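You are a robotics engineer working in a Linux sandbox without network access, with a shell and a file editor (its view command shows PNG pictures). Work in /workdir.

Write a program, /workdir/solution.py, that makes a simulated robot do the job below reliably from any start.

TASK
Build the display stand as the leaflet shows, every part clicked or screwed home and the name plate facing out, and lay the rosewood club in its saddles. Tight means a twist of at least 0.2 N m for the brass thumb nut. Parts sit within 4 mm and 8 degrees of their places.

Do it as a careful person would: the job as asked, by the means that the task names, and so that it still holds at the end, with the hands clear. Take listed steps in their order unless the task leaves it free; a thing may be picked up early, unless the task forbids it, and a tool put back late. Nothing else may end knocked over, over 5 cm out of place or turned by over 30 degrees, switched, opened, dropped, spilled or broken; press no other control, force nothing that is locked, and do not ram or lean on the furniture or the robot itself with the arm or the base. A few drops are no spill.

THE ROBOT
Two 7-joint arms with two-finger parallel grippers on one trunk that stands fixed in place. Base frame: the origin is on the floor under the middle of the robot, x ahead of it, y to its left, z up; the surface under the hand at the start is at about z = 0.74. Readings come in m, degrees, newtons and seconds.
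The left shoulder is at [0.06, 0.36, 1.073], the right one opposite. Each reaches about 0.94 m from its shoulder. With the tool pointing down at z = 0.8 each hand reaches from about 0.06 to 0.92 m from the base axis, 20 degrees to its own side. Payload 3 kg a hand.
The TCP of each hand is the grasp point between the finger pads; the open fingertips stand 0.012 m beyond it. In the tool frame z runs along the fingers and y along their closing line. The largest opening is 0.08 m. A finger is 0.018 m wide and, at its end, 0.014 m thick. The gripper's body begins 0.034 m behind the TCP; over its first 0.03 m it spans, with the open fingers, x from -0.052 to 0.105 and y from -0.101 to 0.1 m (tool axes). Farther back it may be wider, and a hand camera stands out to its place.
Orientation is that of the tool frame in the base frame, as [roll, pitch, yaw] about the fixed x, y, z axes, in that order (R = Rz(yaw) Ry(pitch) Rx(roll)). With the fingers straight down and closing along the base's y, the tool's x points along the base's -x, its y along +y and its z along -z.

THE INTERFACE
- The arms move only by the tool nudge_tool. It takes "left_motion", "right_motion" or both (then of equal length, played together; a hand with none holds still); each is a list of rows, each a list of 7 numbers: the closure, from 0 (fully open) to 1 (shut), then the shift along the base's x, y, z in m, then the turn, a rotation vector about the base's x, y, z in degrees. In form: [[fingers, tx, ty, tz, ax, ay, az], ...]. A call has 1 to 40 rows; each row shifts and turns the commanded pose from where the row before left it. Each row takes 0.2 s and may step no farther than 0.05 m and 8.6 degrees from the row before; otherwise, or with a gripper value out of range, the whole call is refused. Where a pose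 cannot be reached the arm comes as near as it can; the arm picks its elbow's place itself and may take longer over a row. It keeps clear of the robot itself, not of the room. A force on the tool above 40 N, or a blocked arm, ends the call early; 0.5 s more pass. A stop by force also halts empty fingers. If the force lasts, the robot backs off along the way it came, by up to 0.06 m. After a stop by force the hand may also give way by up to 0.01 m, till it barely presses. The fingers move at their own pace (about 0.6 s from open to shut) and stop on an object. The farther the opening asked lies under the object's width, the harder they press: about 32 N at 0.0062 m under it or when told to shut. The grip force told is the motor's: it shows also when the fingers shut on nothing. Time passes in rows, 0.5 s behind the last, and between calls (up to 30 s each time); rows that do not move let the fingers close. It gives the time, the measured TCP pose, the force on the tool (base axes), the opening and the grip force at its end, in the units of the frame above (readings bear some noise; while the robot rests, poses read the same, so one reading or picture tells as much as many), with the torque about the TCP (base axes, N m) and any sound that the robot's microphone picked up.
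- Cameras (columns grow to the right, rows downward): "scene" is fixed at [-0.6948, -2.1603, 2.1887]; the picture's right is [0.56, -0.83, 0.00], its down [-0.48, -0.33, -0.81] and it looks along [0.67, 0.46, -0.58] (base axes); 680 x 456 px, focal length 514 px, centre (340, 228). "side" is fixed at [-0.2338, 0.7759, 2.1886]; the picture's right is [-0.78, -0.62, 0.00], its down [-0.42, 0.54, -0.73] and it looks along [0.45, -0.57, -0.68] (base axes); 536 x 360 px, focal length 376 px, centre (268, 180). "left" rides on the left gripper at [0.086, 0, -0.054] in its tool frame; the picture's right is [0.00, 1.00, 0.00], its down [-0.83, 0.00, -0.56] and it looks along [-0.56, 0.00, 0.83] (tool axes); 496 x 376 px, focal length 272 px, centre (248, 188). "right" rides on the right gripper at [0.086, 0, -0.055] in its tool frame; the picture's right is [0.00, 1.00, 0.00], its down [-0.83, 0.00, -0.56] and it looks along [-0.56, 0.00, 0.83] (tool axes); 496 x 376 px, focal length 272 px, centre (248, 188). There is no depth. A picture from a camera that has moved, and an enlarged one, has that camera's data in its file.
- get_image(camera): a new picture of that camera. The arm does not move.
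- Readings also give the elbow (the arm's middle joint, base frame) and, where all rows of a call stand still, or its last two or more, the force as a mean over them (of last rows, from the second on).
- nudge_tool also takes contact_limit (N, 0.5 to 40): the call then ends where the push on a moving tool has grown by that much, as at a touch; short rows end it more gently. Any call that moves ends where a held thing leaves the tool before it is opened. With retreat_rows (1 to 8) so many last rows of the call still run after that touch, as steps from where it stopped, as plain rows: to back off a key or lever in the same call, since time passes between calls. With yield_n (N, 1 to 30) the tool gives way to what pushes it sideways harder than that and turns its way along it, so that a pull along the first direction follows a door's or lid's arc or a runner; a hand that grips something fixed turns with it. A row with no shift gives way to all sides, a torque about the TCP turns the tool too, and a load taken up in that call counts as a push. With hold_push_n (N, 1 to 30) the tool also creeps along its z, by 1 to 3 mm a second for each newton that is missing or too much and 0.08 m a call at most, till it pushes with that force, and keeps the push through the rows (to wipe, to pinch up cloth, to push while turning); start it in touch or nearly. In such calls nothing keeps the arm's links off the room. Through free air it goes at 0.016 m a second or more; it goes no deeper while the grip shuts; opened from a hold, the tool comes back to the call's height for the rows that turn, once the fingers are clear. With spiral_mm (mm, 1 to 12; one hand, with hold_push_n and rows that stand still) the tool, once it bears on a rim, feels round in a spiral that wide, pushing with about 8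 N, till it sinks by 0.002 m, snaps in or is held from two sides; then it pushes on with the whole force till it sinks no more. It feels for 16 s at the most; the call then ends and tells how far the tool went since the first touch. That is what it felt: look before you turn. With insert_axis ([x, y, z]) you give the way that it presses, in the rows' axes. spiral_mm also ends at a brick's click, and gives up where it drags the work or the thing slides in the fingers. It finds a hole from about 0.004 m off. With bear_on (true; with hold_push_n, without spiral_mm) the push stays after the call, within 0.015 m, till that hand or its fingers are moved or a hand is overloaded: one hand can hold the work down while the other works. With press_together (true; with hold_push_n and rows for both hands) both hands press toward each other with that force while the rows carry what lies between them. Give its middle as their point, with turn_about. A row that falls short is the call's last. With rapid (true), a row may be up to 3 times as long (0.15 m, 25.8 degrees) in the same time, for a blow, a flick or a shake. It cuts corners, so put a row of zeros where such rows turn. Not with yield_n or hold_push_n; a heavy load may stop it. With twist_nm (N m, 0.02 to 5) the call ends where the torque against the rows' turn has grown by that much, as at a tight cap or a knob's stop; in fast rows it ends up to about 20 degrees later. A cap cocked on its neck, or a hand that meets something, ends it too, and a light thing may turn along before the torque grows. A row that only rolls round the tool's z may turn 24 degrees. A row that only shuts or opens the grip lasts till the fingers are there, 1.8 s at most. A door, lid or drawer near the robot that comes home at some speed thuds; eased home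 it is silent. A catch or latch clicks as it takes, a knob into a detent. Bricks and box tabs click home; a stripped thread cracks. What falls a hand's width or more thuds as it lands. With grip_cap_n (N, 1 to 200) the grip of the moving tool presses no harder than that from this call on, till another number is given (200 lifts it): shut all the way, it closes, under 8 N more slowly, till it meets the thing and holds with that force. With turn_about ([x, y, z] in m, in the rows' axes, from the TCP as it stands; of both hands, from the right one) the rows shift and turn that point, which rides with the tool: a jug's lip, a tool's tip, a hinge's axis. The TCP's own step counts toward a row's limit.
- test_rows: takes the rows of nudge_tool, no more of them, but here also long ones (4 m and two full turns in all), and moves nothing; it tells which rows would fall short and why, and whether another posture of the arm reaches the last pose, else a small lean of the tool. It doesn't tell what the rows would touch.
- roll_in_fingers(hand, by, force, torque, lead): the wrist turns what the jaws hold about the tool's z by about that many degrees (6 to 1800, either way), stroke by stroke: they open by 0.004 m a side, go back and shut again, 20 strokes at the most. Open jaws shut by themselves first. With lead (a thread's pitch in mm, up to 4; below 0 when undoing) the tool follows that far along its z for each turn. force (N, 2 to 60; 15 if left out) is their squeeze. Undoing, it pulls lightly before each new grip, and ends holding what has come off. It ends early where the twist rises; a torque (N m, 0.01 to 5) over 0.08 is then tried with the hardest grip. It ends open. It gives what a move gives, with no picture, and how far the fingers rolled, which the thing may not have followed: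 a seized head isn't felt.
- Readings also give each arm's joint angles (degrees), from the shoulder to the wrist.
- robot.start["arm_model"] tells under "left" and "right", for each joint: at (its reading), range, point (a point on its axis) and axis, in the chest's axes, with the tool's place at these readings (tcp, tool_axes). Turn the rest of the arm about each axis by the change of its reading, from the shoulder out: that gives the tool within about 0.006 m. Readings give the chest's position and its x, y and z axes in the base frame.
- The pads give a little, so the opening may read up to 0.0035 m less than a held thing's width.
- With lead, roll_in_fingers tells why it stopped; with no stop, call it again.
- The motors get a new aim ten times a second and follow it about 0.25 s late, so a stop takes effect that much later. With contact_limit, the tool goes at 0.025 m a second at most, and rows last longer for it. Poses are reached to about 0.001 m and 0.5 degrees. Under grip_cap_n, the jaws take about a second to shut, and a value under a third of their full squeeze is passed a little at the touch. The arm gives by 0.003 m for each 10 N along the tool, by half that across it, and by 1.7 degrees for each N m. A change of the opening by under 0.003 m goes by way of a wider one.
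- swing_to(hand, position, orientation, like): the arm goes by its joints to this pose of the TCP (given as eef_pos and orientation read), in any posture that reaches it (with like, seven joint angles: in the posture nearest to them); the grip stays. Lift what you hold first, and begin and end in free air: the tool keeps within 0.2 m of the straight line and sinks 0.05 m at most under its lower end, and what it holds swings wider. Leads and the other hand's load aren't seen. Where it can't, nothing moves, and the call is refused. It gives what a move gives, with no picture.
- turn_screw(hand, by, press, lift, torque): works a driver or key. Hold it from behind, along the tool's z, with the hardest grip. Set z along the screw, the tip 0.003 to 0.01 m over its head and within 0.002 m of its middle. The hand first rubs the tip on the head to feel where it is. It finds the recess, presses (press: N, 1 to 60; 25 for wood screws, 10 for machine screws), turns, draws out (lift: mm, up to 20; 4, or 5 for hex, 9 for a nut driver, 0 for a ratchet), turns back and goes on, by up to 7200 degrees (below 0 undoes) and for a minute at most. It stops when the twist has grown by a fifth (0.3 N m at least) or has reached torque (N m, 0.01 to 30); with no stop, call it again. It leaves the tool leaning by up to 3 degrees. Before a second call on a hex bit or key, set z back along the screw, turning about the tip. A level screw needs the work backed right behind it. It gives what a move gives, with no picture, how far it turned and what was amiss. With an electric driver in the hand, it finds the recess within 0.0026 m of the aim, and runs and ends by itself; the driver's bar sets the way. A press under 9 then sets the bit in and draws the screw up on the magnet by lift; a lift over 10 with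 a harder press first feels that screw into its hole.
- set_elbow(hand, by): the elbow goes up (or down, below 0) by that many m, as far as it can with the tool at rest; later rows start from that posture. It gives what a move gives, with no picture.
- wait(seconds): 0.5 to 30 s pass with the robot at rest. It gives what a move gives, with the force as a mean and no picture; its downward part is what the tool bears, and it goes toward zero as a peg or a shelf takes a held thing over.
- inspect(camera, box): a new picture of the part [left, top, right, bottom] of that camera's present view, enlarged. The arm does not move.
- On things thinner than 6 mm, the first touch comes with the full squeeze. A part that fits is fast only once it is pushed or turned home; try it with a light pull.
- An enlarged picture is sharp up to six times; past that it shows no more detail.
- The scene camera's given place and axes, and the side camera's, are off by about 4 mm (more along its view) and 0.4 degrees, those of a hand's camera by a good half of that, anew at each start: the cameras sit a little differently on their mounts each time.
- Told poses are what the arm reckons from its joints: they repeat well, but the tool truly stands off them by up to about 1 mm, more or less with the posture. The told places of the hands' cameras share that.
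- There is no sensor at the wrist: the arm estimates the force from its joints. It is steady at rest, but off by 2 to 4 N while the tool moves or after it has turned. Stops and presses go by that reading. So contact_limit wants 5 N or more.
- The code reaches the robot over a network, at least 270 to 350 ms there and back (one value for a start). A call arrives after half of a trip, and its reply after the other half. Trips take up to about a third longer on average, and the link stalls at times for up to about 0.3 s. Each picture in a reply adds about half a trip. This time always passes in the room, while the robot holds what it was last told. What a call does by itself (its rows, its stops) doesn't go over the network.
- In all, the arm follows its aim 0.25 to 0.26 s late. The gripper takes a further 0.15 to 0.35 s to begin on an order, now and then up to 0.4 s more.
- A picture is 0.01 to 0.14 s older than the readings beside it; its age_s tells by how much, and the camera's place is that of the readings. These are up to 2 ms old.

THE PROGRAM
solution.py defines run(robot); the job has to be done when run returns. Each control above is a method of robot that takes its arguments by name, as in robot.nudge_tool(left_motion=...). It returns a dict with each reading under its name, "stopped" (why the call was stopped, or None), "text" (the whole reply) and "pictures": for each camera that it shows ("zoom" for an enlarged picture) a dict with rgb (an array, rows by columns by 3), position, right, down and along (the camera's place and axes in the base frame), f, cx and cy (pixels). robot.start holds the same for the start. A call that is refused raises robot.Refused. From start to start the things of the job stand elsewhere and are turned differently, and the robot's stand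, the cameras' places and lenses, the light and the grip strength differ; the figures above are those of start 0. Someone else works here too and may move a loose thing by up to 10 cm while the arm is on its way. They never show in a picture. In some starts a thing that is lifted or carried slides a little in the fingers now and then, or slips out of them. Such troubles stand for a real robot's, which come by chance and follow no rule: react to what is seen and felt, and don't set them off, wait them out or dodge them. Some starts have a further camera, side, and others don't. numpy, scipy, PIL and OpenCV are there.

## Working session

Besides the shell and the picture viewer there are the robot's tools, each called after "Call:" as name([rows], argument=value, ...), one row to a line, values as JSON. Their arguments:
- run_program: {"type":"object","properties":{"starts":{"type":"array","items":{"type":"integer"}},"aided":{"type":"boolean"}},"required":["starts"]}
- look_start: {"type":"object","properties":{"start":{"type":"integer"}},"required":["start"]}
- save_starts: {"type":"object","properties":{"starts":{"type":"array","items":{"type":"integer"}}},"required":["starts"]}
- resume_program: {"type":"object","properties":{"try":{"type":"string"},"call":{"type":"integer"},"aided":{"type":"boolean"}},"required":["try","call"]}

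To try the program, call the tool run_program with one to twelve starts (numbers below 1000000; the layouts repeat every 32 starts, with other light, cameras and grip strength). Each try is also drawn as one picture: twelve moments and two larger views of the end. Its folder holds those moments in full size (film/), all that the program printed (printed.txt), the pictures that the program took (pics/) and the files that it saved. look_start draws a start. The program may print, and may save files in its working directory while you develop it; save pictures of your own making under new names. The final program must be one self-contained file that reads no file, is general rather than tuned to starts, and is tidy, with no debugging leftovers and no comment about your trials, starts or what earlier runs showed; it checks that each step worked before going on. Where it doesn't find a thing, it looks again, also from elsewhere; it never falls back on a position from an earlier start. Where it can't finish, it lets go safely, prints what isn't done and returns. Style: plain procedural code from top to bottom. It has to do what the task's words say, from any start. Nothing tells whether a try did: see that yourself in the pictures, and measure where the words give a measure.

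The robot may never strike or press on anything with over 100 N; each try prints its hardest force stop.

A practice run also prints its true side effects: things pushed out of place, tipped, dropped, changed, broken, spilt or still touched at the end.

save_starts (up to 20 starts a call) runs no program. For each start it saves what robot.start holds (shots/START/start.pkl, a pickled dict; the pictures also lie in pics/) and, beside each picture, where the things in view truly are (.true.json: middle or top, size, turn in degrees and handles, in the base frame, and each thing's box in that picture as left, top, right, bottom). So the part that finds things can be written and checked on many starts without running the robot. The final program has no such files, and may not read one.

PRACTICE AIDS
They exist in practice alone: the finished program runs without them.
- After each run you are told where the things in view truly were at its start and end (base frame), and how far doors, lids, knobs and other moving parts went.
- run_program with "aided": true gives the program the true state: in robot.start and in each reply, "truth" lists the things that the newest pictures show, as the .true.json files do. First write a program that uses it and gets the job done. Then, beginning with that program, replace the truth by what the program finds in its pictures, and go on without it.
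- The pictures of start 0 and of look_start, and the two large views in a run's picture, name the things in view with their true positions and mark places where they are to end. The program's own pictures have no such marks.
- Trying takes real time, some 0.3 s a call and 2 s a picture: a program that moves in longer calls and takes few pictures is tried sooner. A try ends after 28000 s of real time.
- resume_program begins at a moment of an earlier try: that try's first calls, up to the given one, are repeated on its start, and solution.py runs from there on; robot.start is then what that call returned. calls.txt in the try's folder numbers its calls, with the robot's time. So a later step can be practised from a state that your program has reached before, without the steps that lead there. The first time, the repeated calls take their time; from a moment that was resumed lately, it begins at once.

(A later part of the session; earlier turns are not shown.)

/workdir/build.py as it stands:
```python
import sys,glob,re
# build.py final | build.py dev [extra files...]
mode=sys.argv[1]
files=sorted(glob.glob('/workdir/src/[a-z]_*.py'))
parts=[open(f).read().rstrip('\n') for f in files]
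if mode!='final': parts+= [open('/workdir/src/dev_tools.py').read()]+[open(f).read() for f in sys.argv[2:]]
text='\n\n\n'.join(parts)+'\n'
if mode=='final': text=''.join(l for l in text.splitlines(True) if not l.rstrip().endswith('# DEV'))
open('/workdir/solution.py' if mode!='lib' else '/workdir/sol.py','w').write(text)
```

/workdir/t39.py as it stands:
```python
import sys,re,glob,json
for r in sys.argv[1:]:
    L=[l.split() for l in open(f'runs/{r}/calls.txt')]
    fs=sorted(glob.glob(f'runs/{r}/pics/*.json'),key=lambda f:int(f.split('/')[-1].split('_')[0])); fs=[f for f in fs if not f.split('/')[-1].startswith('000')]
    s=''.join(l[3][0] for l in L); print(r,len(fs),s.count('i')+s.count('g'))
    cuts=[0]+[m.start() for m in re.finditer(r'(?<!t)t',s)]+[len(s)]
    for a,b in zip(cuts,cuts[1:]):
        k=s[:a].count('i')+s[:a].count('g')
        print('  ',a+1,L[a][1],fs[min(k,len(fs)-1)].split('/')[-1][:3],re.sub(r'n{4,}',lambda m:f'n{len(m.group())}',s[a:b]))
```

```bash
cd /workdir && python t39.py 042_start18{0,1,2,4,5,6,7,8} | awk '/^042/{print; next} {s=$4; if (s !~ /^tt+n+inin[45]gngin[4-8]g(i|in|n|ns|)$/ && s !~ /^ttninin[45]in[45]s?$/ && $1!=1) print}' | cut -c1-150
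```

```text
042_start180 170 170
   120 254.3 148 ttninin5gngin123inng
   262 626.1 306 ttninin5gngin150inng
   431 1078.2 484 ttninin5gngin5gininini
   459 1138.1 513 ttninin4gngin8gnsnininins
   581 1406.5 639 ttnininininingngngngngngngngngnngngngngngngngngngnnininin
   658 1595.7 719 ttninin5gngin5gniiiniiiniiininini
   697 1676.5 759 ttninin4gngin4gniiiniiiniiinnininins
042_start181 164 164
   154 376.8 188 ttninin5gngin110inngns
   303 813.8 351 ttninin4gngin110inng
   431 1162.0 485 ttninin5gngin5gininini
   459 1226.5 514 ttninin6inini
   476 1283.4 532 ttninin4gngin8gnininin
   641 1660.6 702 ttninin5gngin5gniiiniiiniiinnininins
   683 1764.3 745 ttninin4gngin4gniiiniiiniiinnininins
042_start182 156 156
   55 135.6 075 ttninin5gngin5gins
   158 374.1 193 ttninin4gngin111inngns
   306 790.6 354 ttninin4gngin106inng
   430 1139.8 485 ttninin5gngin5gininini
   458 1206.3 514 ttninin4gngin8gnininins
   552 1407.4 611 ttninin6gngin5g
   610 1556.3 671 ttninin5gngin5gniiiniiiniiinnininins
   652 1654.7 714 ttninin4gngin4gniiiniiiniiinnininins
042_start184 153 153
   120 258.9 148 ttninin4gngin153inng
   308 749.2 355 ttninin4gngin103inng
   429 1081.3 483 ttninin5gngin6gininini
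   458 1147.7 513 ttninin4gngin8gnininins
   629 1512.9 690 ttninin4gngin5gnniiiniiiniiinsnininins
   672 1612.0 734 ttninin4gngin4gnniiiniiiniiinnininins
042_start185 163 163
   99 218.2 125 ttninin6inini
   137 291.1 167 ttninin5gngin111inng
   284 690.6 329 ttninin4gngin110inng
   412 1037.7 465 ttninin5gngin6gininini
   441 1121.4 495 ttninin4gngin8gnininins
   472 1186.7 527 ttninin6inini
   630 1529.6 689 ttninin5gngin5gniiiniiiniiininini
   669 1610.6 729 ttninin4gngin4gnsniiiniiiniiinnininins
042_start186 175 175
   120 263.5 147 ttninin5gngin106inng
   262 637.6 305 ttninin4gngin78gngngngngngngngngngnngngngngngngngngngnnininins
   401 1024.6 452 ttninin66inng
   477 1192.8 531 ttninin5gngin6gininini
   506 1253.8 561 ttninin4gngin8gnininins
   602 1461.8 660 ttnininini
   653 1571.5 712 ttninin5gngin5gniiiniiiniiininini
   692 1649.6 752 ttninin4gngin4gniiiniiiniiinnininins
042_start187 174 174
   119 261.2 148 ttninin5gngin111inng
   266 673.9 312 ttninin4gngin123gngngngngngngngngngnngngngngngngngngngnninini
   448 1164.3 504 ttninin52inng
   510 1299.5 568 ttninin5gngin5gininini
   538 1380.7 597 ttninin4gngin8gnininins
   692 1738.6 755 ttninin5gngin5gniiiniiiniiinininins
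   733 1825.8 797 ttninin4gngin4gniiiniiiniiinnininins
042_start188 156 156
   136 338.2 167 ttninin5gngin114inng
   286 743.0 331 ttninin4gngin114inng
   418 1099.0 470 ttninin5gngin5gininini
   446 1161.5 499 ttninin4gngin9gnninini
   616 1533.2 674 ttninin5gngin5gnsniiiniiiniiinnininins
   660 1640.5 720 ttninin4gngin4gnniiiniiiniiinsnininins
```

```bash
cd /workdir && python build.py dev
```

```text
(no output)
```

Call:
run_program(starts=[183,190,191,192,193,194,195,196,197,198], aided=true)

```text
start 183: the program ran to its end; ended at 2655 s after 1006 calls; force stops 0; side effects: none; picture: runs/043_start183/film.png
truly, at the start (base frame, m): walnut plinth middle [0.668, -0.01, 0.764], turned -90.0 degrees; red leather panel middle [0.633, -0.33, 0.755], turned 0.0 degrees; wooden token middle [0.422, 0.197, 0.751], turned -43.0 degrees; silver washer middle [0.511, -0.524, 0.744], turned 53.0 degrees; name plate middle [0.493, 0.352, 0.764], turned -90.0 degrees; silver washer middle [0.785, -0.258, 0.744], turned -12.0 degrees; rosewood club middle [0.508, -0.01, 0.774], turned -90.0 degrees; slim pillar middle [0.533, 0.369, 0.781], turned 125.0 degrees; brass thumb nut middle [0.425, -0.153, 0.748], turned 127.0 degrees; brass thumb nut middle [0.475, -0.305, 0.752], turned 156.0 degrees; silver concho middle [0.426, -0.244, 0.753], turned -52.0 degrees; stout pillar middle [0.786, 0.184, 0.777], turned -13.0 degrees; small saddle middle [0.774, 0.47, 0.752], turned 91.0 degrees; silver concho middle [0.726, -0.489, 0.753], turned -166.0 degrees; large saddle middle [0.623, 0.32, 0.756], turned -90.0 degrees; pillar tray middle [0.608, 0.352, 0.748], turned -90.0 degrees
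truly, at the end (base frame, m): walnut plinth middle [0.666, -0.01, 0.764], turned -90.0 degrees; red leather panel middle [0.679, -0.011, 0.768], turned 90.0 degrees; wooden token middle [0.679, -0.01, 0.775], turned -91.0 degrees; silver washer middle [0.679, -0.096, 0.776], turned 32.0 degrees; name plate middle [0.622, -0.011, 0.772], turned -90.0 degrees; rosewood club middle [0.675, 0.011, 0.866], turned -90.0 degrees; slim pillar middle [0.678, 0.165, 0.79], turned 90.0 degrees; brass thumb nut middle [0.678, -0.095, 0.789], turned -28.0 degrees; brass thumb nut middle [0.678, 0.075, 0.789], turned 45.0 degrees; silver concho middle [0.624, 0.1, 0.768], turned 23.0 degrees; stout pillar middle [0.678, -0.185, 0.79], turned 89.0 degrees; small saddle middle [0.678, 0.165, 0.832], turned 90.0 degrees; silver concho middle [0.624, -0.12, 0.768], turned -146.0 degrees; large saddle middle [0.678, -0.185, 0.832], turned 90.0 degrees; brass tray middle [0.609, -0.373, 0.747], turned -90.0 degrees; pillar tray middle [0.61, 0.352, 0.748], turned -90.0 degrees
! examine nut [ 0.4958 -0.3396] None
! examine nut [ 0.49  -0.344] None
! examine nut [ 0.604 -0.218] None
! examine nut [ 0.604 -0.176] None
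! examine nut [ 0.722 -0.368] None
! examine nut [ 0.604 -0.134] None
! examine nut [ 0.72  -0.098] None
! examine nut [ 0.67  -0.296] None
! examine nut [ 0.672 -0.366] None
! examine nut [ 0.762 -0.33 ] None
! examine nut [ 0.726 -0.296] None
! examine nut [1.18  0.546] None
! examine nut [ 0.606 -0.364] None
! examine nut [ 0.61  -0.296] None
! examine nut [1.144 0.528] None
! examine nut [1.18  0.478] None
! examine nut [ 0.604 -0.092] None
! examine nut [ 0.548 -0.296] None
! examine nut [1.126 0.46 ] None
! examine nut [0.68  0.476] None
! examine nut [0.746 0.446] None
! examine nut [1.135  0.1188] None
! examine nut [ 0.4068 -0.6221] None
! examine nut [ 0.6981 -0.4795] None
! examine nut [ 1.1492 -0.622 ] None
! examine nut [ 0.4272 -0.2444] None
! examine nut [ 0.49  -0.344] (array([ 0.4895, -0.3314,  0.7576]), 90)
! examine nut [ 0.4706 -0.5651] (array([ 0.4693, -0.5649,  0.7411]), 0)
! examine plate [0.4925 0.3505] (array([0.4969, 0.3514, 0.7442]), 6)
! examine plate [ 0.622 -0.01 ] (array([ 0.6225, -0.0103,  0.7524]), 0)
! examine concho [ 0.7262 -0.4886] (array([ 0.6664, -0.5215,  0.7425]), 42)
! examine club [ 0.5074 -0.0095] (array([ 0.5061, -0.0088,  0.7412]), 0)
! examine club [0.6747 0.0114] (array([0.6743, 0.0112, 0.8315]), 1)
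The stand is built and the club is on it.
! JUDGE ['washer off [171.    1.   -0.4] tilt 0 spin 0']

start 190: the program ran to its end; ended at 1708 s after 709 calls; force stops 1, the hardest at 40 N; side effects: none; picture: runs/043_start190/film.png
truly, at the start (base frame, m): walnut plinth middle [0.6, -0.007, 0.764], turned -87.0 degrees; red leather panel middle [0.583, -0.33, 0.755], turned 0.0 degrees; wooden token middle [0.376, 0.148, 0.751], turned 84.0 degrees; silver washer middle [0.469, -0.514, 0.744], turned 153.0 degrees; name plate middle [0.443, 0.352, 0.764], turned -90.0 degrees; silver washer middle [0.808, -0.456, 0.744], turned -153.0 degrees; rosewood club middle [0.458, -0.01, 0.774], turned -90.0 degrees; slim pillar middle [0.48, 0.387, 0.781], turned -58.0 degrees; brass thumb nut middle [0.692, -0.533, 0.748], turned 68.0 degrees; brass thumb nut middle [0.762, -0.338, 0.748], turned 62.0 degrees; silver concho middle [0.567, -0.514, 0.753], turned -149.0 degrees; stout pillar middle [0.561, 0.476, 0.777], turned 102.0 degrees; small saddle middle [0.65, 0.527, 0.752], turned -135.0 degrees; large saddle middle [0.573, 0.32, 0.756], turned -90.0 degrees; brass tray middle [0.558, -0.372, 0.747], turned -90.0 degrees; pillar tray middle [0.558, 0.352, 0.748], turned -90.0 degrees
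truly, at the end (base frame, m): walnut plinth middle [0.599, -0.008, 0.764], turned -88.0 degrees; red leather panel middle [0.612, -0.008, 0.768], turned 92.0 degrees; silver washer middle [0.615, -0.092, 0.776], turned 144.0 degrees; name plate middle [0.556, -0.01, 0.772], turned -88.0 degrees; rosewood club middle [0.607, 0.014, 0.866], turned -88.0 degrees; brass thumb nut middle [0.615, -0.093, 0.789], turned -95.0 degrees; silver concho middle [0.562, -0.12, 0.768], turned -132.0 degrees; stout pillar middle [0.618, -0.183, 0.79], turned 93.0 degrees; large saddle middle [0.618, -0.183, 0.832], turned -87.0 degrees; brass tray middle [0.558, -0.372, 0.747], turned -90.0 degrees; pillar tray middle [0.558, 0.352, 0.748], turned -90.0 degrees
! examine washer [ 0.8093 -0.4555] None
! examine washer [ 0.7679 -0.5246] (array([ 0.7678, -0.5248,  0.7414]), 0)
! examine plate [0.4435 0.3521] (array([0.4431, 0.3523, 0.744 ]), 0)
! examine plate [ 0.5565 -0.0096] (array([ 0.5565, -0.0097,  0.752 ]), 0)
! examine club [ 0.4586 -0.0102] (array([ 0.4578, -0.0088,  0.7413]), 0)
! examine club [0.6073 0.0147] (array([0.6075, 0.0144, 0.8333]), 0)
The stand is built and the club is on it.
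! JUDGE ['washer off [169.5   1.1  -0.4] tilt 0 spin 0', 'nut off [170.5   1.    0. ] tilt 0 spin 0', 'concho off [220.6   1.1   0.4] tilt 0 spin 0', 'slim pillar unseen']

start 191: the program ran to its end; ended at 1562 s after 631 calls; force stops 0; side effects: none; picture: runs/043_start191/film.png
truly, at the start (base frame, m): walnut plinth middle [0.52, -0.048, 0.764], turned -90.0 degrees; red leather panel middle [0.483, -0.38, 0.755], turned 0.0 degrees; wooden token middle [0.393, 0.302, 0.755], turned -90.0 degrees; silver washer middle [0.663, -0.468, 0.744], turned 24.0 degrees; name plate middle [0.343, 0.302, 0.764], turned -90.0 degrees; silver washer middle [0.583, -0.474, 0.748], turned -90.0 degrees; rosewood club middle [0.351, -0.06, 0.774], turned -89.0 degrees; slim pillar middle [0.434, 0.437, 0.777], turned -104.0 degrees; brass thumb nut middle [0.566, -0.575, 0.748], turned -78.0 degrees; brass thumb nut middle [0.644, -0.563, 0.748], turned 179.0 degrees; stout pillar middle [0.634, 0.072, 0.777], turned 83.0 degrees; small saddle middle [0.536, 0.47, 0.752], turned 145.0 degrees; silver concho middle [0.427, -0.541, 0.753], turned -86.0 degrees; large saddle middle [0.473, 0.27, 0.756], turned -90.0 degrees; brass tray middle [0.458, -0.422, 0.747], turned -90.0 degrees; pillar tray middle [0.458, 0.302, 0.748], turned -90.0 degrees
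truly, at the end (base frame, m): walnut plinth middle [0.517, -0.052, 0.764], turned -90.0 degrees; red leather panel middle [0.529, -0.052, 0.768], turned 90.0 degrees; wooden token middle [0.529, -0.052, 0.775], turned -91.0 degrees; silver washer middle [0.529, -0.138, 0.776], turned 59.0 degrees; name plate middle [0.473, -0.053, 0.772], turned -90.0 degrees; rosewood club middle [0.527, -0.03, 0.866], turned -90.0 degrees; slim pillar middle [0.529, 0.123, 0.79], turned -90.0 degrees; stout pillar middle [0.529, -0.227, 0.79], turned -90.0 degrees; small saddle middle [0.529, 0.123, 0.832], turned 90.0 degrees; silver concho middle [0.475, -0.162, 0.768], turned -101.0 degrees; large saddle middle [0.529, -0.227, 0.832], turned 90.0 degrees; brass tray middle [0.457, -0.422, 0.747], turned -90.0 degrees; pillar tray middle [0.458, 0.302, 0.748], turned -90.0 degrees
truly, parts that move: brown carton back bottom flap turns from 90 (shut) to 0 (open) degrees: 0 at the start, 0 to 0 on the way, 0 at the end; brown carton left bottom flap turns from 90 (shut) to 0 (open) degrees: 0 at the start, 0 to 0 on the way, 0 at the end
! examine plate [0.3434 0.3018] (array([0.3432, 0.3008, 0.7433]), 0)
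! examine plate [ 0.4723 -0.0538] (array([ 0.4729, -0.0529,  0.752 ]), 1)
! examine club [ 0.3503 -0.0593] (array([ 0.3512, -0.0587,  0.7408]), 0)
! examine club [ 0.5251 -0.0296] (array([ 0.5266, -0.0302,  0.8319]), 0)
The stand is built and the club is on it.
! JUDGE ['washer off [171.    0.   -0.4] tilt 0 spin 0', 'nut off [170.   0.   0.] tilt 0 spin 0', 'concho off [220.   -0.    0.4] tilt 0 spin 0']

start 192: the program ran to its end; ended at 1891 s after 754 calls; force stops 0; side effects: none; picture: runs/043_start192/film.png
truly, at the start (base frame, m): walnut plinth middle [0.69, -0.01, 0.764], turned -94.0 degrees; red leather panel middle [0.633, -0.33, 0.755], turned 0.0 degrees; wooden token middle [0.659, 0.505, 0.751], turned 173.0 degrees; silver washer middle [0.474, -0.339, 0.748], turned -89.0 degrees; name plate middle [0.493, 0.352, 0.764], turned -90.0 degrees; silver washer middle [0.531, -0.512, 0.744], turned -38.0 degrees; rosewood club middle [0.508, -0.01, 0.774], turned -90.0 degrees; slim pillar middle [0.535, 0.373, 0.781], turned 56.0 degrees; brass thumb nut middle [0.463, -0.4, 0.752], turned -9.0 degrees; brass thumb nut middle [0.429, -0.192, 0.748], turned 115.0 degrees; silver concho middle [0.413, -0.395, 0.753], turned 25.0 degrees; stout pillar middle [0.539, 0.477, 0.777], turned -26.0 degrees; small saddle middle [0.633, 0.402, 0.756], turned -90.0 degrees; silver concho middle [0.42, -0.502, 0.753], turned 46.0 degrees; large saddle middle [0.623, 0.32, 0.756], turned -90.0 degrees; brass tray middle [0.608, -0.372, 0.747], turned -90.0 degrees
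truly, at the end (base frame, m): walnut plinth middle [0.687, -0.014, 0.764], turned -94.0 degrees; red leather panel middle [0.7, -0.014, 0.768], turned 86.0 degrees; wooden token middle [0.7, -0.015, 0.775], turned -95.0 degrees; silver washer middle [0.705, 0.07, 0.776], turned -36.0 degrees; name plate middle [0.643, -0.011, 0.772], turned -94.0 degrees; silver washer middle [0.694, -0.099, 0.776], turned -1.0 degrees; rosewood club middle [0.699, 0.01, 0.866], turned -94.0 degrees; slim pillar middle [0.711, 0.16, 0.79], turned 86.0 degrees; brass thumb nut middle [0.705, 0.07, 0.789], turned -74.0 degrees; brass thumb nut middle [0.693, -0.1, 0.789], turned -119.0 degrees; silver concho middle [0.653, 0.099, 0.768], turned 126.0 degrees; stout pillar middle [0.687, -0.189, 0.79], turned 86.0 degrees; small saddle middle [0.711, 0.16, 0.832], turned -94.0 degrees; silver concho middle [0.637, -0.121, 0.768], turned 56.0 degrees; large saddle middle [0.687, -0.189, 0.832], turned -94.0 degrees; brass tray middle [0.607, -0.372, 0.747], turned -90.0 degrees
! examine washer [ 0.4738 -0.3393] (array([ 0.4742, -0.3393,  0.744 ]), 0)
! examine plate [0.4925 0.3519] (array([0.4919, 0.3514, 0.7434]), 1)
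! examine plate [ 0.6426 -0.0092] (array([ 0.6438, -0.0111,  0.7519]), 0)
! examine club [ 0.5069 -0.0101] (array([ 0.5064, -0.0092,  0.7411]), 0)
! examine club [0.6965 0.0086] (array([0.6978, 0.0107, 0.832 ]), 0)
The stand is built and the club is on it.
! JUDGE ['club off [-2.   2.1  0.9] tilt 0 spin 0.0']

start 193: the program ran to its end; ended at 2286 s after 912 calls; force stops 0; side effects: none; picture: runs/043_start193/film.png
truly, at the start (base frame, m): walnut plinth middle [0.718, -0.06, 0.764], turned -90.0 degrees; red leather panel middle [0.683, -0.38, 0.755], turned 0.0 degrees; wooden token middle [0.474, 0.31, 0.751], turned 36.0 degrees; silver washer middle [0.824, -0.311, 0.744], turned -105.0 degrees; name plate middle [0.541, 0.319, 0.764], turned -94.0 degrees; silver washer middle [0.808, -0.563, 0.744], turned -49.0 degrees; rosewood club middle [0.546, -0.067, 0.774], turned -90.0 degrees; slim pillar middle [0.883, 0.23, 0.777], turned -24.0 degrees; brass thumb nut middle [0.465, -0.234, 0.748], turned -122.0 degrees; brass thumb nut middle [0.464, -0.483, 0.748], turned 97.0 degrees; silver concho middle [0.519, -0.574, 0.753], turned -151.0 degrees; stout pillar middle [0.825, 0.147, 0.777], turned 88.0 degrees; small saddle middle [0.653, 0.444, 0.752], turned -79.0 degrees; silver concho middle [0.872, -0.419, 0.753], turned 65.0 degrees; large saddle middle [0.668, 0.279, 0.756], turned -94.0 degrees; brass tray middle [0.658, -0.422, 0.747], turned -90.0 degrees
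truly, at the end (base frame, m): walnut plinth middle [0.736, -0.059, 0.764], turned -94.0 degrees; red leather panel middle [0.747, -0.061, 0.768], turned 86.0 degrees; wooden token middle [0.747, -0.061, 0.775], turned -96.0 degrees; silver washer middle [0.741, -0.145, 0.776], turned -83.0 degrees; name plate middle [0.691, -0.056, 0.772], turned -94.0 degrees; rosewood club middle [0.747, -0.037, 0.866], turned -94.0 degrees; slim pillar middle [0.76, 0.115, 0.79], turned -94.0 degrees; brass thumb nut middle [0.742, -0.145, 0.789], turned -10.0 degrees; silver concho middle [0.686, -0.166, 0.768], turned -125.0 degrees; stout pillar middle [0.735, -0.235, 0.79], turned 86.0 degrees; small saddle middle [0.76, 0.115, 0.832], turned -95.0 degrees; large saddle middle [0.735, -0.235, 0.832], turned 86.0 degrees; brass tray middle [0.658, -0.422, 0.747], turned -90.0 degrees
! examine nut [0.754  0.0248] (array([0.754 , 0.0255, 0.7811]), 1)
! examine plate [0.5397 0.3193] (array([0.5407, 0.3222, 0.7433]), 1)
! examine plate [ 0.6909 -0.0546] (array([ 0.6915, -0.0567,  0.7519]), 0)
! examine stout pillar [0.8245 0.1474] (array([0.8461, 0.1437, 0.7393]), 0)
! examine large saddle [ 0.4927 -0.1529] (array([ 0.5036, -0.1815,  0.7406]), 0)
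! examine large saddle [ 0.5029 -0.1814] (array([ 0.5036, -0.1811,  0.7408]), 1)
! examine club [ 0.5465 -0.067 ] (array([ 0.5475, -0.0669,  0.7414]), 0)
! examine club [ 0.7455 -0.0375] (array([ 0.7479, -0.0365,  0.8331]), 1)
The stand is built and the club is on it.
! JUDGE []

start 194: the program ran to its end; ended at 1470 s after 612 calls; force stops 0; side effects: none; picture: runs/043_start194/film.png
truly, at the start (base frame, m): walnut plinth middle [0.593, 0.138, 0.764], turned -91.0 degrees; red leather panel middle [0.583, -0.18, 0.755], turned 0.0 degrees; wooden token middle [0.503, 0.673, 0.751], turned -104.0 degrees; silver washer middle [0.73, -0.01, 0.744], turned 104.0 degrees; name plate middle [0.429, 0.494, 0.764], turned -90.0 degrees; silver washer middle [0.583, -0.365, 0.744], turned -114.0 degrees; rosewood club middle [0.458, 0.14, 0.774], turned -90.0 degrees; slim pillar middle [0.769, 0.397, 0.777], turned 102.0 degrees; brass thumb nut middle [0.754, -0.147, 0.748], turned -46.0 degrees; brass thumb nut middle [0.378, -0.241, 0.748], turned -47.0 degrees; silver concho middle [0.381, 0.035, 0.753], turned -101.0 degrees; stout pillar middle [0.659, 0.459, 0.782], turned -90.0 degrees; small saddle middle [0.753, 0.598, 0.752], turned 113.0 degrees; silver concho middle [0.465, -0.372, 0.753], turned 58.0 degrees; large saddle middle [0.559, 0.462, 0.756], turned -90.0 degrees; pillar tray middle [0.544, 0.494, 0.748], turned -90.0 degrees
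truly, at the end (base frame, m): walnut plinth middle [0.591, 0.137, 0.764], turned -91.0 degrees; red leather panel middle [0.604, 0.136, 0.768], turned 89.0 degrees; wooden token middle [0.604, 0.137, 0.775], turned -92.0 degrees; silver washer middle [0.605, 0.223, 0.776], turned 56.0 degrees; name plate middle [0.547, 0.137, 0.772], turned -91.0 degrees; silver washer middle [0.602, 0.052, 0.776], turned -72.0 degrees; rosewood club middle [0.601, 0.16, 0.866], turned -91.0 degrees; slim pillar middle [0.606, 0.312, 0.79], turned 89.0 degrees; brass thumb nut middle [0.602, 0.052, 0.789], turned -137.0 degrees; brass thumb nut middle [0.605, 0.222, 0.789], turned -80.0 degrees; silver concho middle [0.551, 0.248, 0.768], turned -58.0 degrees; small saddle middle [0.606, 0.312, 0.832], turned 89.0 degrees; silver concho middle [0.548, 0.028, 0.768], turned 57.0 degrees; large saddle middle [0.601, -0.038, 0.832], turned -90.0 degrees; pillar tray middle [0.544, 0.494, 0.748], turned -90.0 degrees
! examine plate [0.4299 0.4944] (array([0.4292, 0.4944, 0.7441]), 0)
! examine plate [0.5477 0.1382] (array([0.5476, 0.1376, 0.7519]), 0)
! examine club [0.4577 0.1402] (array([0.4581, 0.1412, 0.7409]), 0)
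! examine club [0.5999 0.16  ] (array([0.6008, 0.1604, 0.8334]), 1)
The stand is built and the club is on it.
! JUDGE []

start 195: the program ran to its end; ended at 2018 s after 815 calls; force stops 0; side effects: none; picture: runs/043_start195/film.png
truly, at the start (base frame, m): walnut plinth middle [0.703, 0.033, 0.764], turned -87.0 degrees; red leather panel middle [0.683, -0.28, 0.755], turned 0.0 degrees; wooden token middle [0.636, 0.565, 0.751], turned 88.0 degrees; silver washer middle [0.775, -0.465, 0.744], turned 92.0 degrees; name plate middle [0.543, 0.402, 0.764], turned -90.0 degrees; silver washer middle [0.86, -0.216, 0.744], turned -34.0 degrees; rosewood club middle [0.558, 0.04, 0.774], turned -90.0 degrees; slim pillar middle [0.831, 0.156, 0.777], turned -10.0 degrees; brass thumb nut middle [0.721, -0.45, 0.748], turned 102.0 degrees; brass thumb nut middle [0.475, -0.202, 0.748], turned 161.0 degrees; silver concho middle [0.532, -0.449, 0.753], turned 151.0 degrees; stout pillar middle [0.602, 0.442, 0.781], turned -4.0 degrees; small saddle middle [0.83, 0.576, 0.752], turned 8.0 degrees; silver concho middle [0.59, -0.483, 0.753], turned 0.0 degrees; large saddle middle [0.673, 0.37, 0.756], turned -90.0 degrees; brass tray middle [0.658, -0.322, 0.747], turned -90.0 degrees
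truly, at the end (base frame, m): walnut plinth middle [0.703, 0.034, 0.764], turned -87.0 degrees; red leather panel middle [0.715, 0.034, 0.768], turned 93.0 degrees; name plate middle [0.659, 0.031, 0.772], turned -87.0 degrees; silver washer middle [0.71, 0.119, 0.776], turned -1.0 degrees; rosewood club middle [0.712, 0.057, 0.866], turned -87.0 degrees; slim pillar middle [0.705, 0.209, 0.79], turned -87.0 degrees; stout pillar middle [0.725, -0.14, 0.79], turned -87.0 degrees; small saddle middle [0.705, 0.209, 0.832], turned -86.0 degrees; silver concho middle [0.655, 0.142, 0.768], turned 150.0 degrees; large saddle middle [0.725, -0.14, 0.832], turned 93.0 degrees
! SLIPPED washer 88 [ 0.7456 -0.2449  0.7831] 0.0
! examine washer [ 0.7448 -0.2433] (array([ 0.7502, -0.2791,  0.7506]), 1)
! examine plate [0.5438 0.4021] (array([0.5433, 0.4024, 0.7439]), 1)
! examine plate [0.6594 0.032 ] (array([0.6591, 0.0316, 0.7519]), 1)
! examine concho [ 0.5895 -0.483 ] None
! examine concho [ 0.56  -0.554] (array([ 0.5532, -0.5579,  0.7632]), 145)
! examine club [0.5578 0.0407] (array([0.559 , 0.041 , 0.7411]), 0)
! examine club [0.7108 0.0572] (array([0.7127, 0.0576, 0.8332]), 0)
The stand is built and the club is on it.
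! JUDGE ['nut off [169.8   0.6   0. ] tilt 0 spin 0']

start 196: the program ran to its end; ended at 1741 s after 722 calls; force stops 0; side effects: none; picture: runs/043_start196/film.png
truly, at the start (base frame, m): walnut plinth middle [0.658, 0.031, 0.764], turned -91.0 degrees; red leather panel middle [0.633, -0.28, 0.755], turned 0.0 degrees; wooden token middle [0.545, 0.425, 0.755], turned -10.0 degrees; silver washer middle [0.778, -0.21, 0.744], turned 49.0 degrees; name plate middle [0.502, 0.415, 0.764], turned -94.0 degrees; silver washer middle [0.659, -0.457, 0.744], turned 21.0 degrees; rosewood club middle [0.485, 0.042, 0.774], turned -91.0 degrees; slim pillar middle [0.762, 0.573, 0.777], turned -22.0 degrees; brass thumb nut middle [0.733, -0.375, 0.752], turned -34.0 degrees; brass thumb nut middle [0.723, -0.465, 0.748], turned -83.0 degrees; silver concho middle [0.473, -0.459, 0.753], turned -119.0 degrees; stout pillar middle [0.772, 0.276, 0.777], turned 82.0 degrees; small saddle middle [0.772, 0.169, 0.752], turned 15.0 degrees; silver concho middle [0.568, -0.455, 0.753], turned 115.0 degrees; large saddle middle [0.629, 0.374, 0.756], turned -94.0 degrees; brass tray middle [0.608, -0.322, 0.747], turned -90.0 degrees
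truly, at the end (base frame, m): walnut plinth middle [0.65, 0.033, 0.764], turned -91.0 degrees; red leather panel middle [0.663, 0.033, 0.768], turned 89.0 degrees; wooden token middle [0.663, 0.033, 0.775], turned -92.0 degrees; silver washer middle [0.661, -0.052, 0.776], turned 25.0 degrees; name plate middle [0.606, 0.033, 0.772], turned -91.0 degrees; rosewood club middle [0.661, 0.055, 0.866], turned -91.0 degrees; slim pillar middle [0.666, 0.208, 0.79], turned -91.0 degrees; brass thumb nut middle [0.664, 0.118, 0.789], turned 66.0 degrees; brass thumb nut middle [0.661, -0.052, 0.789], turned 116.0 degrees; silver concho middle [0.606, -0.076, 0.768], turned -103.0 degrees; small saddle middle [0.666, 0.208, 0.832], turned -91.0 degrees; silver concho middle [0.61, 0.144, 0.768], turned -141.0 degrees; large saddle middle [0.659, -0.142, 0.832], turned 89.0 degrees; pillar tray middle [0.617, 0.407, 0.748], turned -94.0 degrees
! examine plate [0.5031 0.4153] (array([0.5026, 0.4153, 0.7446]), 1)
! examine plate [0.6071 0.0344] (array([0.6073, 0.0336, 0.7523]), 0)
! examine club [0.4856 0.0428] (array([0.4851, 0.0431, 0.7416]), 0)
! examine club [0.6596 0.0551] (array([0.6615, 0.0523, 0.8348]), 0)
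! examine club [0.6595 0.0551] (array([0.6608, 0.0552, 0.8351]), 0)
The stand is built and the club is on it.
! JUDGE []

start 197: the program ran to its end; ended at 1900 s after 759 calls; force stops 0; side effects: none; picture: runs/043_start197/film.png
truly, at the start (base frame, m): walnut plinth middle [0.726, 0.06, 0.764], turned -88.0 degrees; red leather panel middle [0.683, -0.28, 0.755], turned 0.0 degrees; wooden token middle [0.584, 0.353, 0.755], turned 180.0 degrees; silver washer middle [0.542, -0.448, 0.744], turned -171.0 degrees; name plate middle [0.543, 0.402, 0.764], turned -90.0 degrees; silver washer middle [0.708, -0.467, 0.744], turned 39.0 degrees; rosewood club middle [0.556, 0.048, 0.774], turned -90.0 degrees; slim pillar middle [0.688, 0.534, 0.777], turned 63.0 degrees; brass thumb nut middle [0.82, -0.439, 0.748], turned 104.0 degrees; brass thumb nut middle [0.756, -0.348, 0.752], turned 55.0 degrees; silver concho middle [0.639, -0.359, 0.757], turned 102.0 degrees; stout pillar middle [0.773, 0.367, 0.782], turned -90.0 degrees; small saddle middle [0.829, 0.551, 0.752], turned 55.0 degrees; silver concho middle [0.469, -0.229, 0.753], turned 43.0 degrees; large saddle middle [0.673, 0.37, 0.756], turned -90.0 degrees; pillar tray middle [0.658, 0.402, 0.748], turned -90.0 degrees
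truly, at the end (base frame, m): walnut plinth middle [0.719, 0.067, 0.764], turned -90.0 degrees; red leather panel middle [0.731, 0.067, 0.768], turned 89.0 degrees; wooden token middle [0.731, 0.067, 0.775], turned -91.0 degrees; silver washer middle [0.731, 0.151, 0.776], turned -137.0 degrees; name plate middle [0.675, 0.067, 0.772], turned -90.0 degrees; rosewood club middle [0.728, 0.09, 0.866], turned -91.0 degrees; slim pillar middle [0.731, 0.242, 0.79], turned 89.0 degrees; brass thumb nut middle [0.731, 0.152, 0.789], turned -55.0 degrees; stout pillar middle [0.73, -0.108, 0.79], turned -90.0 degrees; small saddle middle [0.731, 0.242, 0.832], turned -90.0 degrees; silver concho middle [0.677, 0.177, 0.768], turned 177.0 degrees; large saddle middle [0.73, -0.108, 0.832], turned 90.0 degrees
truly, parts that move: brown carton front bottom flap turns from 90 (shut) to 0 (open) degrees: 0 at the start, 0 to 0 on the way, 0 at the end
! SLIPPED nut 316 [ 0.7234 -0.2633  0.7868] 0.0
! examine nut [ 0.7236 -0.2627] (array([ 0.7388, -0.3082,  0.7485]), 22)
! SLIPPED nut 335 [ 0.7336 -0.3086  0.7862] 0.0
! examine nut [ 0.735  -0.3087] (array([ 0.7417, -0.3116,  0.7485]), 23)
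! examine plate [0.5412 0.4008] (array([0.5467, 0.401 , 0.7437]), 7)
! examine plate [0.674  0.0669] (array([0.6735, 0.0664, 0.7508]), 1)
! examine club [0.5542 0.0479] (array([0.5547, 0.0482, 0.7405]), 0)
! examine club [0.726  0.0895] (array([0.7274, 0.0903, 0.829 ]), 0)
The stand is built and the club is on it.
! JUDGE []

start 198: the program ran to its end; ended at 2036 s after 779 calls; force stops 0; side effects: none; picture: runs/043_start198/film.png
truly, at the start (base frame, m): walnut plinth middle [0.722, -0.022, 0.764], turned -88.0 degrees; red leather panel middle [0.683, -0.33, 0.755], turned 0.0 degrees; wooden token middle [0.911, 0.507, 0.751], turned -33.0 degrees; silver washer middle [0.865, -0.436, 0.744], turned 46.0 degrees; name plate middle [0.543, 0.352, 0.764], turned -90.0 degrees; silver washer middle [0.926, -0.36, 0.744], turned 139.0 degrees; rosewood club middle [0.54, -0.006, 0.774], turned -90.0 degrees; slim pillar middle [0.732, 0.54, 0.777], turned 84.0 degrees; brass thumb nut middle [0.843, -0.186, 0.748], turned 144.0 degrees; brass thumb nut middle [0.692, -0.507, 0.748], turned 80.0 degrees; silver concho middle [0.609, -0.443, 0.757], turned 176.0 degrees; stout pillar middle [0.773, 0.317, 0.782], turned -90.0 degrees; small saddle middle [0.527, 0.486, 0.752], turned 67.0 degrees; silver concho middle [0.537, -0.308, 0.757], turned 177.0 degrees; large saddle middle [0.673, 0.32, 0.756], turned -90.0 degrees; pillar tray middle [0.658, 0.352, 0.748], turned -90.0 degrees
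truly, at the end (base frame, m): walnut plinth middle [0.721, -0.02, 0.764], turned -88.0 degrees; red leather panel middle [0.734, -0.019, 0.768], turned 92.0 degrees; silver washer middle [0.736, -0.105, 0.776], turned 39.0 degrees; name plate middle [0.678, -0.022, 0.772], turned -88.0 degrees; rosewood club middle [0.729, 0.002, 0.866], turned -88.0 degrees; slim pillar middle [0.728, 0.155, 0.79], turned 92.0 degrees; brass thumb nut middle [0.736, -0.105, 0.789], turned -47.0 degrees; stout pillar middle [0.738, -0.195, 0.79], turned 92.0 degrees; small saddle middle [0.728, 0.155, 0.832], turned 92.0 degrees; silver concho middle [0.682, -0.131, 0.768], turned 179.0 degrees; large saddle middle [0.738, -0.195, 0.832], turned 91.0 degrees
truly, parts that move: brown carton left bottom flap turns from 90 (shut) to 0 (open) degrees: 0 at the start, 0 to 0 on the way, 0 at the end; brown carton left wall turns from 90 (shut) to 0 (open) degrees: 2 at the start, 2 to 2 on the way, 2 at the end
! examine washer [ 0.927  -0.3591] None
! examine washer [ 0.9272 -0.3008] (array([ 0.9269, -0.3009,  0.74  ]), 0)
! examine plate [0.5426 0.3522] (array([0.5418, 0.3519, 0.7436]), 0)
! examine plate [ 0.6769 -0.0208] (array([ 0.677 , -0.0214,  0.7516]), 0)
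! examine club [ 0.5404 -0.0055] (array([ 0.5399, -0.0046,  0.7412]), 0)
! examine club [0.729  0.0035] (array([0.7286, 0.0027, 0.8324]), 1)
The stand is built and the club is on it.
! JUDGE []
```

```bash
cd /workdir; cp final_v1.py solution.py; grep -n -B6 -A6 "passed its limit" runs/043_start190/log.txt | cut -c1-230; echo; grep -n -B8 -A14 "examine nut \[ 0.4958" runs/043_start183/log.txt | cut -c1-200; echo; grep -n -B14 -A3 "again plinth" runs/043_start193/log.txt | head -30 | cut -c1-200
```

```text
154-      stroke 45 sum 1867 0 0.08
155-      stroke 45 sum 1912 0 0.04
156-      stroke 45 sum 1957 0 0.12
157-      stroke 45 sum 2002 1 0.26
158-      stroke 45 sum 2047 2 0.23
159-      stroke 45 sum 2092 3 0.27
160:    #428 1102.6 12:28 nudge r  [604.5  81.6 794.2] F [1.2 2.1 0.3] gap 33.6 | stopped in row 1 (right hand): the force on the tool passed its limit at 40 N (the readings are from after the stop)
161-      stroke 45 sum 2137 2 0.24
162-      stroke 45 sum 2182 3 0.24
163-      stroke 45 sum 2227 4 0.06
164-      stroke 45 sum 2272 5 0.28
165-      stroke 45 sum 2317 6 0.33
166-      screwed nut v84 share 0.84 rating 0.84 moved [-0.1 -0.5  0.8] [0. 0. 0.]

116-      screwed nut v51 share 0.83 rating 0.83 moved [ 0.6 -1.8  0.4] [ 0.  0. -0.]
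117-      stand plinth v52 share 0.68 rating 0.68 moved [ 1.4 -1.4  0.1] [-0.2  0.3 -0.1]
118-STEP nut (-85, 12, 17) 726.0 01:04:40
119-   snapshot 291 
120-  plan right drag 0.0 [ 0.4758 -0.3049  0.7441] [60.  0.  0.] [ 0.5158 -0.3742  0.7441] [60.  0.  0.] 0
121-    #298 750.6 05:03 nudge r contac=6 [ 475.5 -305.3  773.8] F [ 0.5 -1.3  1.3] gap 8.6 | stopped in row 6 (right hand): TOUCH
122-        truth brass thumb nut [0.493, -0.338, 0.758] yaw -150.0 tilt 90
123-      recognise nut v55 share 0.38 rating 17.73 moved [-25.9  42.1  -3.3] [13.5  8.3  0.1]
124:! examine nut [ 0.4958 -0.3396] None
125-    again plinth [ 0.6682  0.8324 -0.1434] (0.66, 0.67)
126-    again leaflet [-5.1852  1.6953  0.0671] (0.76, 0.84)
127-    again brass tray [ 0.5628 -0.8171 -0.0073] (0.68, 0.81)
128-    again pillar tray [-0.1184 -0.3395 -1.8684] (0.69, 0.6)
129-    again club [-0.3408  0.065   1.2114] (0.84, 0.84)
130-      recognise nut v76 share 0.39 rating 18.60 moved [-0.  0.  0.] [-0.  0. -0.]
131-! examine nut [ 0.49  -0.344] None
132-      recognise nut v79 share 0.34 rating 7.07 moved [-0.  0. -0.] [-0. -0. -0.]
133-! examine nut [ 0.604 -0.218] None
134-      recognise nut v82 share 0.31 rating 1.29 moved [-0.  0.  0.] [-0.  0.  0.]
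135-! examine nut [ 0.604 -0.176] None
136-      recognise nut v85 share 0.15 rating -31.04 moved [ 0.  0. -0.] [0. 0. 0.]
137-! examine nut [ 0.722 -0.368] None
138-      recognise nut v88 share 0.35 rating 8.05 moved [0. 0. 0.] [-0. -0.  0.]

154-      stroke 45 sum 2263 3 0.29
155-      stroke 45 sum 2308 2 0.11
156-      stroke 45 sum 2353 3 -0.03
157-      stroke 45 sum 2398 4 0.1
158-      stroke 45 sum 2443 5 0.05
159-      stroke 45 sum 2488 6 -0.28
160-        truth walnut plinth [0.736, -0.059, 0.764] yaw -94.0 tilt 0
161-        truth red leather panel [0.747, -0.061, 0.768] yaw 86.0 tilt 0
162-        truth silver washer [0.741, -0.145, 0.776] yaw -83.0 tilt 0
163-        truth silver washer [0.754, 0.025, 0.776] yaw -8.0 tilt 0
164-        truth brass thumb nut [0.754, 0.025, 0.789] yaw 80.0 tilt 0
165-        truth brass thumb nut [0.742, -0.145, 0.789] yaw -10.0 tilt 0
166-        truth stout pillar [0.846, 0.143, 0.777] yaw 89.0 tilt 0
167-      stand plinth v58 share 0.17 rating 0.17 moved [0.6 1.9 1.1] [-0.  -0.1  0.9]
168:    again plinth [18.6644  0.6464  0.3379] (0.68, 0.66)
169-    again leaflet [ 6.7724 -7.1057  0.2136] (0.69, 0.77)
170-    again brass tray [ 1.1019 -2.017  -1.226 ] (0.63, 0.77)
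171-    again pillar tray [-1.9094 -0.5949 -0.5906] (0.66, 0.64)
```

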